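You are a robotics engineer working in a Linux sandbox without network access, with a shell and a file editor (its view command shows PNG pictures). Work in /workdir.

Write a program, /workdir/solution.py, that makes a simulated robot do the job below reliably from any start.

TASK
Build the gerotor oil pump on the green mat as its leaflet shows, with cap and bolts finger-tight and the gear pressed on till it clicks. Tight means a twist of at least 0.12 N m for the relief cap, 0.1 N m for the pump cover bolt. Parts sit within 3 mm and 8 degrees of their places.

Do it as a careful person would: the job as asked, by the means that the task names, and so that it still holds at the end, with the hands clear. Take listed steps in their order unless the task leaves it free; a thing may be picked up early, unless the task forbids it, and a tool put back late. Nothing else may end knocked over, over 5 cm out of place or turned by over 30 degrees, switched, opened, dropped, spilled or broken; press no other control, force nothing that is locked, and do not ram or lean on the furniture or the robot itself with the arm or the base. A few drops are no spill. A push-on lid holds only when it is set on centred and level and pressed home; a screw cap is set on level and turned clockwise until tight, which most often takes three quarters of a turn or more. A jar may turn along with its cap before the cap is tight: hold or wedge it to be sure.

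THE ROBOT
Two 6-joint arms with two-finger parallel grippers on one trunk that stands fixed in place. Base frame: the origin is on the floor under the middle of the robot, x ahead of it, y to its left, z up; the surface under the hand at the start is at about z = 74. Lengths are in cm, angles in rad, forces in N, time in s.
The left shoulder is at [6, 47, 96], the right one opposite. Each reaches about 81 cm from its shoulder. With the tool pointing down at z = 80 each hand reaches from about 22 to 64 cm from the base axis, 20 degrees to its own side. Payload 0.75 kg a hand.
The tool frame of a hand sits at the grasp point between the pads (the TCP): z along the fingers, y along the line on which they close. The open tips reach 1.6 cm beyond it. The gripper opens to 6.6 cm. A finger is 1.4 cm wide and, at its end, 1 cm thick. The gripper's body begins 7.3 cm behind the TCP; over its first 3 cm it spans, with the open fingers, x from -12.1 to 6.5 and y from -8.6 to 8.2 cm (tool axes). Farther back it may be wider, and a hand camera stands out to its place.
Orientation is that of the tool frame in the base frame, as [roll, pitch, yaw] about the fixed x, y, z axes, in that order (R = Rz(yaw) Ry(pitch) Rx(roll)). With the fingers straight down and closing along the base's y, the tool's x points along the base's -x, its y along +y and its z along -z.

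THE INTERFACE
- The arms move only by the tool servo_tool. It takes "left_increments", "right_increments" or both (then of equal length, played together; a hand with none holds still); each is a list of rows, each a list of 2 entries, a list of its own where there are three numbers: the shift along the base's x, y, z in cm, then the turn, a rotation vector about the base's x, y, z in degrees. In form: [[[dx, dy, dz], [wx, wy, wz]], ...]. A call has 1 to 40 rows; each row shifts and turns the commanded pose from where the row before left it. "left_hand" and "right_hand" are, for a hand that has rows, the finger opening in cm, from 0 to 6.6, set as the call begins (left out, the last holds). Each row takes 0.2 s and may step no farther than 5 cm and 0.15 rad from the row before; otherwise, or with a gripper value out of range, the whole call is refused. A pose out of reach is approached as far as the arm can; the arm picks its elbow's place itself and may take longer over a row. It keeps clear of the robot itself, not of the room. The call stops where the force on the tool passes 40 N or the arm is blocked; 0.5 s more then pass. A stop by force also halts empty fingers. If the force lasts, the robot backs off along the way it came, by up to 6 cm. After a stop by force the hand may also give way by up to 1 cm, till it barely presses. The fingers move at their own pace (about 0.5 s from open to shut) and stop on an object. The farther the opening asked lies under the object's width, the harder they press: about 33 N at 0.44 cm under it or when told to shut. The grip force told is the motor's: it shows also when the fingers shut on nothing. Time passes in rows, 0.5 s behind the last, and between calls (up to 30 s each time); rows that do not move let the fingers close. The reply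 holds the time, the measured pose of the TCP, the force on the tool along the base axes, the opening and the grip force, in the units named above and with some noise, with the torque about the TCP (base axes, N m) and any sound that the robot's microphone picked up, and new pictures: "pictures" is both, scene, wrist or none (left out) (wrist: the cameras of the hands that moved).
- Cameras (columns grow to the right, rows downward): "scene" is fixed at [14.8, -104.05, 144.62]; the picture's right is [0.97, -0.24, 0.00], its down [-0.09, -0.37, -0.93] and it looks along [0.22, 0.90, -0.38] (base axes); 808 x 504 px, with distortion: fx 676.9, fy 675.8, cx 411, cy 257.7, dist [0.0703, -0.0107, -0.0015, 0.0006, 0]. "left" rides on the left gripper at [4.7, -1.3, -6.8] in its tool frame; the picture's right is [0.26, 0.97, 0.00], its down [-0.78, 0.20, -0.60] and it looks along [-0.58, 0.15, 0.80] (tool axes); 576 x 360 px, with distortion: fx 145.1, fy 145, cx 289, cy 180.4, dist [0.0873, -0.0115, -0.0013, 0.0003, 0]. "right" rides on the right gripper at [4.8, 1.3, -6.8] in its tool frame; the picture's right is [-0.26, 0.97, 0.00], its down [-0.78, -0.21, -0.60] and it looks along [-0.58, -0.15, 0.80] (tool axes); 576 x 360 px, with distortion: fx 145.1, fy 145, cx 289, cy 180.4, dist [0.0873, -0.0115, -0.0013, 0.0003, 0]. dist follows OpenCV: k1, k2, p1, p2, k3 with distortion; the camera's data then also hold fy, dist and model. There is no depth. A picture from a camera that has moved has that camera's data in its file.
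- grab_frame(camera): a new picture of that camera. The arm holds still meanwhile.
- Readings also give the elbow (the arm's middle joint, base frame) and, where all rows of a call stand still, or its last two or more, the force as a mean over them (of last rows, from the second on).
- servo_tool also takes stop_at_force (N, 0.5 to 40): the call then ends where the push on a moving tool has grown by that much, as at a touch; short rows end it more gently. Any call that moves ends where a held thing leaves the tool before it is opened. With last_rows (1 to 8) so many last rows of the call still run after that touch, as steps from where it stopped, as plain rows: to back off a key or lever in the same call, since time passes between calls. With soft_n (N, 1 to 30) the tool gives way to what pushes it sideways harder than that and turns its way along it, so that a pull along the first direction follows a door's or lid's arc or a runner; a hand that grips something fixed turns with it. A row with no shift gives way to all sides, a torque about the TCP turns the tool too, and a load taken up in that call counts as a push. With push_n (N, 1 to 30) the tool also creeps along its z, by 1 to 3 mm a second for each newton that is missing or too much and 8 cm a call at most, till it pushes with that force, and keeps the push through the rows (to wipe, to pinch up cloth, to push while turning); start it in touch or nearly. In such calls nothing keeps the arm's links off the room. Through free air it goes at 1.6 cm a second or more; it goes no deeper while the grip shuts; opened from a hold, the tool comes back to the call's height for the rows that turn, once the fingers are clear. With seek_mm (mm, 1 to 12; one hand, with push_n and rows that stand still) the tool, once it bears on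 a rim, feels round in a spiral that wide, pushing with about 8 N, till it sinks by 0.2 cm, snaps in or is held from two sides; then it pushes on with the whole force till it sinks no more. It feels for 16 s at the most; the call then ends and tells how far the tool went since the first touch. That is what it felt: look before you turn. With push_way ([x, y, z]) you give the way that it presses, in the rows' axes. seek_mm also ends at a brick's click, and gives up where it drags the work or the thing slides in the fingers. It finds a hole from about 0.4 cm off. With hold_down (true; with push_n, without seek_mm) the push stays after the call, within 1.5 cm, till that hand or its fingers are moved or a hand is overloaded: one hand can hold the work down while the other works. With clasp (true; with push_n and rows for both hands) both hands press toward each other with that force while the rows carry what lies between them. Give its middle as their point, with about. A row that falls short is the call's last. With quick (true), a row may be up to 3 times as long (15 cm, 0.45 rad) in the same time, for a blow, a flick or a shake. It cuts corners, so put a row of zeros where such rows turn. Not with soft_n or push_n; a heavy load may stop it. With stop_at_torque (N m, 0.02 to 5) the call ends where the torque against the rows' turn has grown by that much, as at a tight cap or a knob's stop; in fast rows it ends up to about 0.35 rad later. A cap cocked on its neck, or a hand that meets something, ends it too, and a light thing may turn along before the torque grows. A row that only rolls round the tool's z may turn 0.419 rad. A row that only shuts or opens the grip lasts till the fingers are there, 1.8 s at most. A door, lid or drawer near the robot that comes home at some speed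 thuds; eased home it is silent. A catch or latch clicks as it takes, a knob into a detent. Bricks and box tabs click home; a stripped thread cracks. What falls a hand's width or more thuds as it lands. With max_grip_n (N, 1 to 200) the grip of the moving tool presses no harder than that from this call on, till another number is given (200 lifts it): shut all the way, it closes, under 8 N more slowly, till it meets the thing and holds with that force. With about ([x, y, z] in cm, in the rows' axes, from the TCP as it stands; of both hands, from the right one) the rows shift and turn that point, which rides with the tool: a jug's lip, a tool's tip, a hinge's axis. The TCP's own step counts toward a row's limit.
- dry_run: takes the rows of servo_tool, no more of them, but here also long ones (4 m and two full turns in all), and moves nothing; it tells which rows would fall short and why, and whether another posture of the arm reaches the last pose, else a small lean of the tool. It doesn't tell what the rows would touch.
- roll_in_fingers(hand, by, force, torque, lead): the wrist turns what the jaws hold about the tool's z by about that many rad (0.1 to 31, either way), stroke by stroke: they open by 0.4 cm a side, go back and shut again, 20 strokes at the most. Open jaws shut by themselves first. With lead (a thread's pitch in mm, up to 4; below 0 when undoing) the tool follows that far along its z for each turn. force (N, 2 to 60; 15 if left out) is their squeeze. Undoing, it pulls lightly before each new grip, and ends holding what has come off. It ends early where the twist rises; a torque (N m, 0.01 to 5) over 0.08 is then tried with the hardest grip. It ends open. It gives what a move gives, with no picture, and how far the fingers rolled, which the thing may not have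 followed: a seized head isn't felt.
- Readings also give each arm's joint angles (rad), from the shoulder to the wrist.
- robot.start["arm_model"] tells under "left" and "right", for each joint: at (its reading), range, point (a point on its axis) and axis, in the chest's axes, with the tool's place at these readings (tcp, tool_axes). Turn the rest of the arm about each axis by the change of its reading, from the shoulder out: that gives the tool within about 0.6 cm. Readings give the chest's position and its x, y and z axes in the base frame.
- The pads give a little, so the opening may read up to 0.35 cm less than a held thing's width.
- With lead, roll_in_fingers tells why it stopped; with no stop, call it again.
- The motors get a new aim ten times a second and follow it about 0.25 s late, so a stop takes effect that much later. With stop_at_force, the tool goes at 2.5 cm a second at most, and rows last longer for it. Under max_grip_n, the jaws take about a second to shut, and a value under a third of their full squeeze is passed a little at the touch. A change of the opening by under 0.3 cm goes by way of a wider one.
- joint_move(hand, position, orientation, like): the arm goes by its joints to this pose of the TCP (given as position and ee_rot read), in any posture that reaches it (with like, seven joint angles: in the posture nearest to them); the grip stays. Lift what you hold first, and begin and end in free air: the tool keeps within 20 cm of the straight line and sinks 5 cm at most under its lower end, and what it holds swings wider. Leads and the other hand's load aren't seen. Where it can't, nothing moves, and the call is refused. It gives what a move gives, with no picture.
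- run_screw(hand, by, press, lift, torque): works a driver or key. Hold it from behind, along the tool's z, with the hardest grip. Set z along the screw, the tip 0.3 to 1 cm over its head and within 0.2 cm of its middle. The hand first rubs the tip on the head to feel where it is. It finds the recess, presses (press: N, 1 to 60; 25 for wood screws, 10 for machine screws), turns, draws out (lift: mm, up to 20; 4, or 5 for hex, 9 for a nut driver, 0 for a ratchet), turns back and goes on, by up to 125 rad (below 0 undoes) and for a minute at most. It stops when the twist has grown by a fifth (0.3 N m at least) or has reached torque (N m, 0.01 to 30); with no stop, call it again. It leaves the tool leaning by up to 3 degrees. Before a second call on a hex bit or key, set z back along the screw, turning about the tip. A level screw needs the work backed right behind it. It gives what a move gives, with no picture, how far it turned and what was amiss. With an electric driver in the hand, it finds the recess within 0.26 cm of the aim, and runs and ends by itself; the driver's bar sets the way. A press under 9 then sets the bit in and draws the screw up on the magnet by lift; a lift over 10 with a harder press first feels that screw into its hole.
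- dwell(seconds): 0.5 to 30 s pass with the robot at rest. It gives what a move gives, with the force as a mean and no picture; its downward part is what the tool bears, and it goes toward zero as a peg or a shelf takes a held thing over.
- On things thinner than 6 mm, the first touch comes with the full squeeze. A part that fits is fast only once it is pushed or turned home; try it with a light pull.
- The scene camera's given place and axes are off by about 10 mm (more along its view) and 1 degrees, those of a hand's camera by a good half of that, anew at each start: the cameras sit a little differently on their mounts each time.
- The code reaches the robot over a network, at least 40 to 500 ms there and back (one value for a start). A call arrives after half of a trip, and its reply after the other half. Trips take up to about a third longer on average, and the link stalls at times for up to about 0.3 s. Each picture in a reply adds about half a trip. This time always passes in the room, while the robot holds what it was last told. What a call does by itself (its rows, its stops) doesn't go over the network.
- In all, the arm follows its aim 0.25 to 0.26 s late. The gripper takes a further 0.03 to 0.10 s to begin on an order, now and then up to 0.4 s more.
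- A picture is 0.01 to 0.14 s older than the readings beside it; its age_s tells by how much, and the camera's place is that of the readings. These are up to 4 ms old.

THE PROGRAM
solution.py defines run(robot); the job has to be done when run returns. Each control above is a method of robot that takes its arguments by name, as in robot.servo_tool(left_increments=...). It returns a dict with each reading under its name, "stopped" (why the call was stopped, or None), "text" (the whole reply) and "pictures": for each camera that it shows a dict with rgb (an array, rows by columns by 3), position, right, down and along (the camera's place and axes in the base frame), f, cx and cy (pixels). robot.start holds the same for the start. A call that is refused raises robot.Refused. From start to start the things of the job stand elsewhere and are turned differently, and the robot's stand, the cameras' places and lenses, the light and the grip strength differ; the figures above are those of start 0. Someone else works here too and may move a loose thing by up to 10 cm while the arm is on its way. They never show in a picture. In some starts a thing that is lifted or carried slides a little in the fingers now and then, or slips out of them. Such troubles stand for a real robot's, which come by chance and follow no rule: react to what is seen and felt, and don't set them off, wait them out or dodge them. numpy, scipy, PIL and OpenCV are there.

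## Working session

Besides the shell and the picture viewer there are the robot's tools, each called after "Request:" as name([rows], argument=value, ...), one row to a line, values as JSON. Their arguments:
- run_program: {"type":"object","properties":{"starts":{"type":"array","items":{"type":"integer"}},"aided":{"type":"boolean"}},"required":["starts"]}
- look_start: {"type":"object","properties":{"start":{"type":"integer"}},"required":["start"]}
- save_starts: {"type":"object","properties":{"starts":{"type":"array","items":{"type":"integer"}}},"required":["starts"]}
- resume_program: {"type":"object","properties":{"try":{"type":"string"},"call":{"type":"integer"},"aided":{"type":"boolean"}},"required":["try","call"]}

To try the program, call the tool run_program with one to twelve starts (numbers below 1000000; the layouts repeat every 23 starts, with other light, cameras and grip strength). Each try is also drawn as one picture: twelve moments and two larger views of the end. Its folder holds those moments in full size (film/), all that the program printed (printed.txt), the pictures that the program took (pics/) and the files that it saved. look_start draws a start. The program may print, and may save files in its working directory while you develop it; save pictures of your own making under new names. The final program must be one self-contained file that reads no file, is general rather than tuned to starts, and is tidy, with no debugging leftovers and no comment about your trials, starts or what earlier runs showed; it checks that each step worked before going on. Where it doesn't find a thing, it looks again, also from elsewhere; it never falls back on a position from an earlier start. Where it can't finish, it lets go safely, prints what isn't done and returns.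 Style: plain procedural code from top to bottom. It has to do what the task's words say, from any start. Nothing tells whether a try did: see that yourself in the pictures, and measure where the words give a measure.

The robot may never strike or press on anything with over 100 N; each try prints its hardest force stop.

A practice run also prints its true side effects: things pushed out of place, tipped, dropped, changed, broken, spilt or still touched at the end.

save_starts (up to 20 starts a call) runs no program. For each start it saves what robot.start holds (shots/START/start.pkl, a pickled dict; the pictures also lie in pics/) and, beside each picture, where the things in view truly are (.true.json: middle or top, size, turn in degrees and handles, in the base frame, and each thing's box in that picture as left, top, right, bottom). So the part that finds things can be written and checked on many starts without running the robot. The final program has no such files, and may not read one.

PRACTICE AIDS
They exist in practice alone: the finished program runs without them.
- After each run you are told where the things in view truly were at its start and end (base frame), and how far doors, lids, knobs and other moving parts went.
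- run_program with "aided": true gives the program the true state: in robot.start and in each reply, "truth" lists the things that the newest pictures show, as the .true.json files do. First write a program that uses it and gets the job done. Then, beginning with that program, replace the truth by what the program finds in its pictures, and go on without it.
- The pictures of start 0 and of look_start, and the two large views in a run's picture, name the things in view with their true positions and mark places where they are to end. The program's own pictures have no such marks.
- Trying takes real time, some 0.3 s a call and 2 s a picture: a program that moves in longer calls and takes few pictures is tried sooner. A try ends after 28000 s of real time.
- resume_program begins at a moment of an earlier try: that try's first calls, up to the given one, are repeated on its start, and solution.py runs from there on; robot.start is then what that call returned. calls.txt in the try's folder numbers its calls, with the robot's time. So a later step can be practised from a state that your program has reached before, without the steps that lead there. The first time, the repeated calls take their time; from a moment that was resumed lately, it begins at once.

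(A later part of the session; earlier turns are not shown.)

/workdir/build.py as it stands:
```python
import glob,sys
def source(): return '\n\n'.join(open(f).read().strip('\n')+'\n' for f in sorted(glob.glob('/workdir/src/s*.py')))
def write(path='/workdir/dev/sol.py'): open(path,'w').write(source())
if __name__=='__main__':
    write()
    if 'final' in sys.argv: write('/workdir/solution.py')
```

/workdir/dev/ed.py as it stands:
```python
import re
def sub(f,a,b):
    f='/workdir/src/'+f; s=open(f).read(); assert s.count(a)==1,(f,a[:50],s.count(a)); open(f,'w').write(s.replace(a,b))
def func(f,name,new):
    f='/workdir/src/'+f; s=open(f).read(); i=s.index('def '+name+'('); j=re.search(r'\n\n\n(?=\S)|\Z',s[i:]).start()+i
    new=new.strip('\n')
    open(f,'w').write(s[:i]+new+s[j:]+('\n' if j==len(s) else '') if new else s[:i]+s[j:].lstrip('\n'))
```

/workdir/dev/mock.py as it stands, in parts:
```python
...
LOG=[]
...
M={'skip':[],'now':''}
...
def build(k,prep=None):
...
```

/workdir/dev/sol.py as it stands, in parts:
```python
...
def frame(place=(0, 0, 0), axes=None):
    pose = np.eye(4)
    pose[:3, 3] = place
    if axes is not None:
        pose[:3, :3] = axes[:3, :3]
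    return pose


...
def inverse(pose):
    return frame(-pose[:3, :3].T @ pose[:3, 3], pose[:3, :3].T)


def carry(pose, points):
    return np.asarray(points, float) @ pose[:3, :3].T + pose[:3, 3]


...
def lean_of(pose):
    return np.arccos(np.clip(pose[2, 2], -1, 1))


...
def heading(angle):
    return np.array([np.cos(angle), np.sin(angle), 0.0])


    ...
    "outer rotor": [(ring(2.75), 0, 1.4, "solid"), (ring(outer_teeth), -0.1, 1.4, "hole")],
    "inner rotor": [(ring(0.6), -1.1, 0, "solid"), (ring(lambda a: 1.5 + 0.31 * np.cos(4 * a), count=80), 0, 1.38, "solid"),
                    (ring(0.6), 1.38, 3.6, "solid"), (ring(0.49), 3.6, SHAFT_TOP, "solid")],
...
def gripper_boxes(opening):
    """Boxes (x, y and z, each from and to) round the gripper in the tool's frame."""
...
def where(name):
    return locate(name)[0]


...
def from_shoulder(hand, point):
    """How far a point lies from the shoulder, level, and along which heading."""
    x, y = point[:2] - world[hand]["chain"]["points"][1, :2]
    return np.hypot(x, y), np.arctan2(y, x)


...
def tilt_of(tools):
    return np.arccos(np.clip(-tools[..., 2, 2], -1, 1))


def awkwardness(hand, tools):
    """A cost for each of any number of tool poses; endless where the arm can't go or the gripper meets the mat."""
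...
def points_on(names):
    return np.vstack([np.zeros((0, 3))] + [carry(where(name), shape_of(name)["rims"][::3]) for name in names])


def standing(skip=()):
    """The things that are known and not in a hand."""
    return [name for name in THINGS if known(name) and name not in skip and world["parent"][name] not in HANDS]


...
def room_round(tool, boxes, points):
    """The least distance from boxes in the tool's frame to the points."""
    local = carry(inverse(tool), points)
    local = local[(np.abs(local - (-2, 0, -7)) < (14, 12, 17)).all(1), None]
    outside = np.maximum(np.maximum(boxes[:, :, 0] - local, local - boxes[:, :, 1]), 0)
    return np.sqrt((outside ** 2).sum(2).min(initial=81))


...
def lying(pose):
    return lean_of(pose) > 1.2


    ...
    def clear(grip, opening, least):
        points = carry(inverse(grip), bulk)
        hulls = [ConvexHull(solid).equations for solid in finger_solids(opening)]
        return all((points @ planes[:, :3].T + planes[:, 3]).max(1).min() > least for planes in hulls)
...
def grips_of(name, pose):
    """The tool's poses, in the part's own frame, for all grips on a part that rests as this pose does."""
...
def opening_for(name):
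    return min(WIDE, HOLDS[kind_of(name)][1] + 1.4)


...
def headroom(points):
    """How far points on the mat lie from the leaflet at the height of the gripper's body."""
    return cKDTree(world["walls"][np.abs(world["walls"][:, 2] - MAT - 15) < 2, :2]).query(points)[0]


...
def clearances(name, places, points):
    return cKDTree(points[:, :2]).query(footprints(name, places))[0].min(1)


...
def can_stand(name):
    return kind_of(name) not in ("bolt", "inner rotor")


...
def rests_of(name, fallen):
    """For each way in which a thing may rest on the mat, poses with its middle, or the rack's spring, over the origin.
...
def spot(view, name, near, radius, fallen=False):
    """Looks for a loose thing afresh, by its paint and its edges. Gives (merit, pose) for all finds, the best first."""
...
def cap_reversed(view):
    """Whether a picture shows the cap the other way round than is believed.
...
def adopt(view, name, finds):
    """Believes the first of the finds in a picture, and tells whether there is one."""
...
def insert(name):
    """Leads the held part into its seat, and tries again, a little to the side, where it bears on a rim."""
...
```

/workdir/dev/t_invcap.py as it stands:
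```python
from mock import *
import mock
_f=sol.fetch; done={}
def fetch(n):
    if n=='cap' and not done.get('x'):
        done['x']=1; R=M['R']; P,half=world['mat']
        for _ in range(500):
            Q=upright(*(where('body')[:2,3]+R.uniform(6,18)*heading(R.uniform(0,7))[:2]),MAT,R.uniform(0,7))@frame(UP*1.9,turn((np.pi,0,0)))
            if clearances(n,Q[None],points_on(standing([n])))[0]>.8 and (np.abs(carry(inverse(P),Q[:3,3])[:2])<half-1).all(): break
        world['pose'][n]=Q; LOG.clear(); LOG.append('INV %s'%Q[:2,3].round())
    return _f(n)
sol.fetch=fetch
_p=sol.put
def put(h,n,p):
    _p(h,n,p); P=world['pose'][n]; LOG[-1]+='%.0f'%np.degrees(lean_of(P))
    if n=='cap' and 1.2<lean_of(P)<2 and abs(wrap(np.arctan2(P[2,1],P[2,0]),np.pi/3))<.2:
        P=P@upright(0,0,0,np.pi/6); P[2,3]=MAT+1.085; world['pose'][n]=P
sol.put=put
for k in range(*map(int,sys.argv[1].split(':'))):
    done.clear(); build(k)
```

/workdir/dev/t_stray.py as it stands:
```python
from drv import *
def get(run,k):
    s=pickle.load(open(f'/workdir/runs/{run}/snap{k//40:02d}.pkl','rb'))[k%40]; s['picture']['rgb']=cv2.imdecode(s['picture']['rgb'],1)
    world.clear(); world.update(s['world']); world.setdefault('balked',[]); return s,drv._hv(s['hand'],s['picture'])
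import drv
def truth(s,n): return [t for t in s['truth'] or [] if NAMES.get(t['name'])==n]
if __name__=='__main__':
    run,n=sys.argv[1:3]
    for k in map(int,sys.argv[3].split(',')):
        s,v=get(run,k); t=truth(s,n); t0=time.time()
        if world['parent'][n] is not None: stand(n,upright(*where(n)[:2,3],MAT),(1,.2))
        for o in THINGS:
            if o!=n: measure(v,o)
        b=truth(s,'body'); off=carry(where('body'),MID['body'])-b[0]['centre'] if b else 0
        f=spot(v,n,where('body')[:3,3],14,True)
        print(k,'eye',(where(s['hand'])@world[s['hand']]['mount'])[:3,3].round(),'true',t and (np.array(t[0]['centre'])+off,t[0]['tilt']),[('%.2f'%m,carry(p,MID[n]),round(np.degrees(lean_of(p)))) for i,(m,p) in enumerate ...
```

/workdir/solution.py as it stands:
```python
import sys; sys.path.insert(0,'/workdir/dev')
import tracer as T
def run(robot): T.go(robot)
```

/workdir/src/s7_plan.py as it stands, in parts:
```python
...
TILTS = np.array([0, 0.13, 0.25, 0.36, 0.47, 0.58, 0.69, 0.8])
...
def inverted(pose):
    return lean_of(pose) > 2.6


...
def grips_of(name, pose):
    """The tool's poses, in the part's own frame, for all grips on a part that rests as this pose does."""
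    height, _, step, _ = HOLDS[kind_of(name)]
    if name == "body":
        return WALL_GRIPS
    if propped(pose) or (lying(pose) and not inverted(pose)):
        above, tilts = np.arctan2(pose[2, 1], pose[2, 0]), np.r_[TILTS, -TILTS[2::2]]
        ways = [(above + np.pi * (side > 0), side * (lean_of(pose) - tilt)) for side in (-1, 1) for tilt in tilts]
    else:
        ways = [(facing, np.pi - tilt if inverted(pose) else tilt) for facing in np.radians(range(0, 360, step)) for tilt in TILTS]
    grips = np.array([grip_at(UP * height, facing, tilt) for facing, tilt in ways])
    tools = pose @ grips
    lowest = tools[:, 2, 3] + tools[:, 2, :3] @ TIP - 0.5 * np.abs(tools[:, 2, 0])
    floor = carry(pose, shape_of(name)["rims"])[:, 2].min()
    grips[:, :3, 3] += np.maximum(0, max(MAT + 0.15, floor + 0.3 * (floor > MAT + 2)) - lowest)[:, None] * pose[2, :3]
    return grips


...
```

View /workdir/v/a.png

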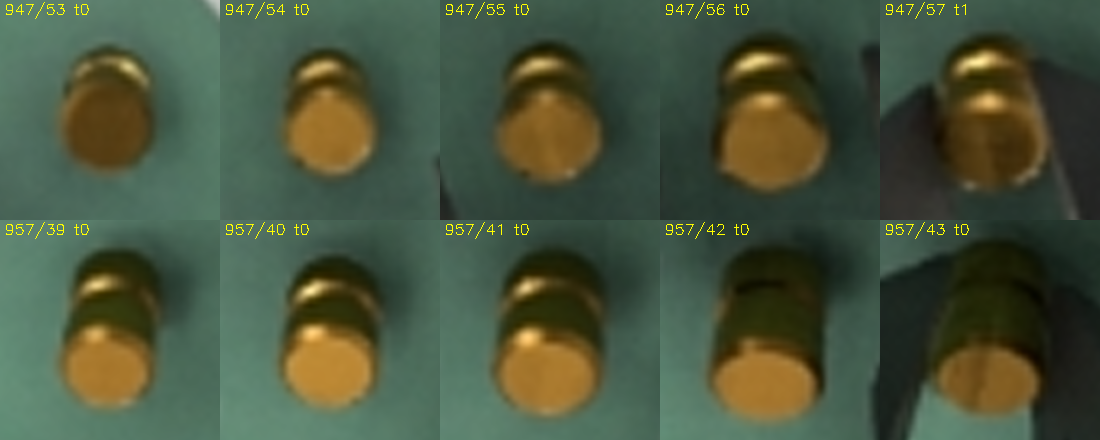

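```bash
cd /workdir/dev; export OMP_NUM_THREADS=1 OPENBLAS_NUM_THREADS=1; cat > t_lying.py <<'EOF'
from mock import *
_f=sol.fetch; done={}
WHO=['inner rotor','plunger','spring','cap','bolt 1']
def fetch(n):
    if n in WHO and not done.get(n):
        done[n]=1; R=M['R']; P,half=world['mat']; rests=rests_of(n,True)[int(can_stand(n)):]; world['parent'][n]=None
        for _ in range(500):
            way=rests[R.integers(len(rests))]
            Q=frame((*(where('body')[:2,3]+R.uniform(6,18)*heading(R.uniform(0,7))[:2]),0))@way[R.integers(len(way))]
            if clearances(n,Q[None],points_on(standing([n])))[0]>1 and (np.abs(carry(inverse(P),Q[:3,3])[:2])<half-1).all(): break
        world['pose'][n]=Q; LOG.append('|')
    return _f(n)
sol.fetch=fetch
_p=sol.put
def put(h,n,p): _p(h,n,p); LOG[-1]+='%.0f'%np.degrees(lean_of(world['pose'][n]))
sol.put=put
for k in range(*map(int,sys.argv[1].split(':'))):
    done.clear(); build(k)
EOF
(timeout 500 python3 -u t_lying.py 0:12 > /tmp/i1.txt 2>&1 &); timeout 500 python3 -u t_lying.py 12:23 > /tmp/i2.txt 2>&1; sleep 30; sed -e 's/^\([0-9]*\) [^|]*|/\1/; s/\/-\?[0-9.]*/!/g; s/cov:[^ ]* //g; s/gea:[^ ]* //g; s/bol2[^ ]* //' /tmp/i1.txt /tmp/i2.txt | cut -c1-200
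cat > /tmp/t_adopt.py <<'EOF'
import sys; sys.path.insert(0,'/workdir/dev')
from t_stray import *
for run,ks in (('031_start957',(57,67,94)),('031_start952',(84,85,93,94,74)),('026_start552',(93,94))):
    for k in ks:
        s,v=get(run,k); world.update(s['after']); p=where('cap')[:3,3]
        adopt(v,'cap',spot(v,'cap',p,12,True)); print(run,k,truth(s,'cap')[0]['tilt'],where('cap')[:3,2].round(2),carry(where('cap'),(0,0,.95)).round(1),cap_reversed(v))
EOF
python3 /tmp/t_adopt.py
```

```text
0 inn:r14>90 inn:l46! | plu:r14>90 plu:l40>0 plu:l0! | spr:l0>90 spr:l46>0 spr:l0! | cap:l14>90 cap:l0>90 cap:l40>0 cap:l0! | bol1:r27>102 bol1:l40! 10s
1 inn:r0>90 inn:r40! | plu:r0>90 plu:r40>0 plu:r0! | spr:r27! | cap:r40>90 cap:r0>90 cap:r40>0 cap:r0! | bol1:r0>102 bol1:r40 !! the bolt 1 is held in a way in which it can't be fitted 9s
2 inn:r0>90 inn:l46! | plu:l27>90 plu:l0>90 plu:l40>0 plu:l0! | spr:r40>0 spr:l0! | cap:l40>0 cap:l0! | bol1:l14>102 bol1:l40! 9s
3 inn:r0>103 inn:r40! | plu:r40>90 plu:r46! | spr:r46>0 spr:r0! | cap:r0>90 cap:r40>0 cap:r0! | bol1:l0>102 bol1:r40! 10s
4 inn:r40 !! the inner rotor is held in a way in which it can't be fitted 2s
5 ?get at the inner rotor ?get at the inner rotor ?get at the inner rotor !! there is no way to get at the inner rotor 2s
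6 inn:l7>103 inn:l40! | ? to get at the plunger ? to get at the plunger ? to get at the plunger !! there is no way to get at the plunger 6s
7 inn:l14>103 inn:l0>103 inn:l0>103 inn:l0>103 inn:l0>103 inn:l0>103 ?e brought within reach inn:l0>103 inn:l0>103 inn:l0>103 inn:l0>103 inn:l0>103 inn:l0>103 ?e brought within reach inn:l0>103 inn:l0
8 inn:l14>103 inn:l0>103 inn:l0>103 inn:l0>103 inn:l0>103 inn:l0>103 ?e brought within reach inn:l40! | plu:l0>90 plu:l40>0 plu:l0! | spr:l21>90 spr:l46>0 spr:l0! | cap:l0>90 cap:l40>0 cap:l0! | bol1:
9 inn:r0>103 inn:r40 !! the inner rotor is held in a way in which it can't be fitted 2s
10 inn:r14>90 inn:r14>90 inn:r14>90 inn:r14>90 inn:r14>90 inn:r14>90 ?e brought within reach inn:r14>90 inn:r14>90 inn:r14>90 inn:r14>90 inn:r14>90 inn:r14>90 ?e brought within reach inn:r14>90 inn:r1
11 inn:r0>90 inn:r46! | plu:r0>90 plu:r40>0 plu:r0! | spr:r14>90 spr:r40>0 spr:r0! | cap:r27>90 cap:r0>90 cap:r40>0 cap:r0! | bol1:r27>73 bol1:r40! 12s
12 inn:r0>90 inn:r40! | plu:r21>90 plu:r40>0 plu:r0! | spr:r27>90 spr:r46>0 spr:r0! | cap:r0>90 cap:r40>0 cap:r0! | bol1:r0>102 bol1:r40! 11s
13 inn:r0>90 inn:r40! | plu:r0>90 plu:r40>0 plu:r0! | spr:r27>90 spr:r27! | cap:r27>90 cap:r40>0 cap:r0! | bol1:r40! 11s
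14 inn:l40! | ?e brought within reach ?e brought within reach ?e brought within reach !! the plunger could not be brought within reach 28s
15 inn:l0>90 inn:l46! | plu:l7>90 plu:l46! | spr:l0>90 spr:l46>0 spr:l0! | ?e brought within reach ?e brought within reach ?e brought within reach !! the cap could not be brought within reach 28s
16 inn:l0>90 inn:r46[0.4!]! | plu:l27>90 plu:r46! | spr:l33>90 spr:r46>0 spr:r0! | cap:r40>0 cap:r0! | ?y to get at the bolt 1 ?y to get at the bolt 1 ?y to get at the bolt 1 !! there is no way to get
17 plu:r7>0 cap:r0>0 cap:r0>0 plu:r0>0 cap:r0>0 ?e brought within reach plu:r0>0 cap:r0>0 plu:r0>0 cap:r0>0 plu:r0>0 cap:r0>0 ?e brought within reach plu:r0>0 cap:r0>0 plu:r0>0 cap:r0>0 plu:r0>0 plu:r
18 inn:l0>90 inn:l40! | plu:l0>90 plu:l46! | spr:l0>90 spr:l46>0 spr:l0! | cap:l14>90 cap:l40>0 cap:l0! | bol1:l40! 10s
19 inn:l21>103 inn:l40! | ? to get at the plunger ? to get at the plunger ? to get at the plunger !! there is no way to get at the plunger 6s
20 inn:r0>90 inn:l46! | plu:l40>0 plu:l0! | spr:l0>90 spr:l40>0 spr:l0! | ? way to get at the cap ? way to get at the cap ? way to get at the cap !! there is no way to get at the cap 8s
21 inn:l33[0.0!]>103 inn:l40! | ? to get at the plunger ? to get at the plunger ? to get at the plunger !! there is no way to get at the plunger 8s
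22 inn:l40! | ? to get at the plunger ? to get at the plunger ? to get at the plunger !! there is no way to get at the plunger 4s
031_start957 57 0 [-0.  0.  1.] [58.9 -7.7 74.9] False
031_start957 67 180 [ 0.  0. -1.] [46.2 -0.3 75. ] False
031_start957 94 180 [-0.  0. -1.] [35.2 17.5 74.9] False
031_start952 84 90 [-0.34 -0.94  0.  ] [ 47.1 -13.5  75.1] False
031_start952 85 90 [-0.33 -0.94  0.  ] [ 47.1 -13.5  75.1] False
031_start952 93 90 [-0.67  0.74 -0.  ] [42.6 -6.5 75.1] False
031_start952 94 90 [-0.68  0.73 -0.  ] [42.5 -6.5 75.1] False
031_start952 74 0 [-0. -0.  1.] [44.3 -7.6 74.9] False
026_start552 93 90 [-0.71  0.7   0.  ] [ 41.9 -14.8  75.1] False
026_start552 94 90 [-0.72  0.69 -0.  ] [ 41.9 -14.8  75.1] False
```

```bash
cd /workdir/dev; export OMP_NUM_THREADS=1 OPENBLAS_NUM_THREADS=1; cat > t_ly2.py <<'EOF'
import sys; ks=sys.argv[1].split(','); sys.argv[1]='0:0'
from t_lying import *
import t_lying
class Stop(BaseException): pass
_m=sol.make_room
def mr(n,*a):
    if lying(where(n)):
        P=where(n); g=grips_of(n,P); print(k,n,'at',P[:2,3].round(),'axis',P[:3,2].round(1),'main',world['main'],'body',where('body')[:2,3].round(),'rack',where('rack')[:2,3].round(),'headroom %.0f'%headroom(P[None,:2,3])[0])
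        for h in HANDS:
            a=awkwardness(h,P@g); ok=np.flatnonzero(np.isfinite(a)); B=gripper_boxes(opening_for(n))
            def hit(t): 
                r={o:room_round(t,B,points_on([o])) for o in standing([n])}; r['wall']=room_round(t,B,world['walls']); o=min(r,key=r.get); return '%s%.1f'%(o[:4],r[o])
            print('   ',h,'dist %.0f'%from_shoulder(h,P[:3,3])[0],[(round(np.degrees(tilt_of(P@g[i]))),hit(P@g[i])) for i in ok])
        raise Stop
    return _m(n,*a)
sol.make_room=mr
for k in map(int,ks):
    done.clear()
    try: build(k)
    except Stop: pass
EOF
python3 t_ly2.py 5,6,14,15,16 > /tmp/i3.txt & python3 t_ly2.py 17,19,20,21,22 > /tmp/i4.txt; wait; cut -c1-260 /tmp/i3.txt /tmp/i4.txt
```

```text
5 inner rotor at [ 37. -19.] axis [ 0.5 -0.8 -0.2] main right body [ 48. -17.] rack [38. 15.] headroom 40
    left dist 73 []
    right dist 42 [(0, 'body0.0'), (7, 'wall0.0'), (14, 'wall0.0'), (21, 'wall0.0'), (27, 'wall0.0'), (33, 'wall0.0'), (40, 'wall0.0'), (14, 'body0.0'), (27, 'body0.1'), (40, 'gear0.0'), (0, 'body0.0'), (7, 'wall0.0'), (14, 'wall0.0'), (21, 'wall0.0'), (27, 'w
6 plunger at [53. 18.] axis [ 0.7 -0.7  0. ] main left body [47. 15.] rack [32. 25.] headroom 19
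    left dist 55 [(0, 'body0.0'), (14, 'body0.0'), (27, 'body0.0')]
    right dist 80 []
14 plunger at [58. 10.] axis [ 1.  -0.3  0. ] main left body [47. 11.] rack [30.  9.] headroom 18
    left dist 64 [(40, 'body0.0'), (27, 'inne0.2'), (40, 'body0.0')]
    right dist 77 []
15 cap at [59. 16.] axis [0.7 0.7 0. ] main left body [47. 25.] rack [30.  9.] headroom 14
    left dist 61 []
    right dist 82 []
16 bolt 1 at [36. -3.] axis [ 0.5 -0.8 -0.2] main right body [ 43. -11.] rack [32. 15.] headroom 35
    left dist 58 [(14, 'rack0.0'), (27, 'rack0.0')]
    right dist 54 [(0, 'rack0.0'), (7, 'rack0.0'), (14, 'rack0.0'), (21, 'inne0.0'), (27, 'cove0.0'), (33, 'body0.0'), (40, 'body0.0'), (46, 'body0.0'), (14, 'rack0.0'), (27, 'rack0.0'), (0, 'rack0.0'), (7, 'rack0.0'), (14, 'rack0.0'), (21, 'cove0.0'), (27, 'b
17 inner rotor at [ 63. -15.] axis [ 0.   1.  -0.2] main right body [ 52. -21.] rack [38.  5.] headroom 14
    left dist 84 []
    right dist 65 []
19 plunger at [58. 13.] axis [0.3 1.  0. ] main left body [44. 12.] rack [32. 15.] headroom 14
    left dist 62 []
    right dist 79 []
20 cap at [45. 18.] axis [ 0.9 -0.5  0. ] main left body [42. 12.] rack [32. 15.] headroom 26
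    left dist 49 [(0, 'body0.0'), (7, 'body0.0'), (14, 'body0.0'), (21, 'body0.0'), (14, 'body0.0')]
    right dist 76 []
21 plunger at [58.  8.] axis [ 0.7 -0.7  0. ] main left body [49. 14.] rack [38. 15.] headroom 19
    left dist 65 [(27, 'inne0.0'), (40, 'body0.0')]
    right dist 76 []
22 plunger at [34. 17.] axis [0.3 1.  0. ] main left body [49. 14.] rack [38. 15.] headroom 43
    left dist 41 [(0, 'rack0.0'), (7, 'rack0.0'), (14, 'rack0.0'), (21, 'rack0.0'), (27, 'rack0.0'), (33, 'rack0.0'), (40, 'rack0.0'), (14, 'rack0.0'), (27, 'rack0.0'), (40, 'rack0.0'), (0, 'rack0.0'), (7, 'rack0.0'), (14, 'rack0.0'), (21, 'rack0.0'), (27, 'ra
    right dist 69 [(40, 'rack0.0')]
```

```bash
cd /workdir/dev; export OMP_NUM_THREADS=1 OPENBLAS_NUM_THREADS=1; (Q=1 python3 mock.py 0:12 2>&1 | grep -v "^ \|Traceback\|IndexError" | cut -c1-200 &) ; Q=1 python3 mock.py 12:23 2>&1 | grep -v "^ \|Traceback\|IndexError" | cut -c1-200; sleep 8; cd ..; python3 dev/lint.py | grep -v "in top"; python3 build.py final; wc solution.py; awk 'length>130' solution.py | cut -c1-60; head -14 solution.py; df -h /workdir | tail -1
```

```text
unused set()
lines 2287 long [1073]
  2287  14266 110628 solution.py
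        ways = [(facing, np.pi - tilt if inverted(pose) else
from contextlib import suppress

import cv2
import numpy as np
from scipy.spatial import ConvexHull, cKDTree
from scipy.spatial.transform import Rotation

# ---------------------------------------------------------------- rigid motions (cm, rad)

UP = np.array([0.0, 0.0, 1.0])
LEVEL = np.eye(4)


def turn(vector):
/dev/vda        252G   10G   72G  13% /
```

```bash
cd /workdir/dev; python3 - <<'EOF'
from ed import *
sub('s7_plan.py','''        ways = [(facing, np.pi - tilt if inverted(pose) else tilt) for facing in np.radians(range(0, 360, step)) for tilt in TILTS]
''','''        tilts = np.pi - TILTS if inverted(pose) else TILTS
        ways = [(facing, tilt) for facing in np.radians(range(0, 360, step)) for tilt in tilts]
''')
EOF
cd ..; python3 build.py final; python3 dev/lint.py | grep -v "in top"; python3 -c "import solution; print('ok')"; grep -n "open(\|pickle\|truth\|/workdir" solution.py; cp -r src /tmp/src_032; cp solution.py /tmp/solution_032.py
```

```text
unused set()
lines 2288 long []
ok
```

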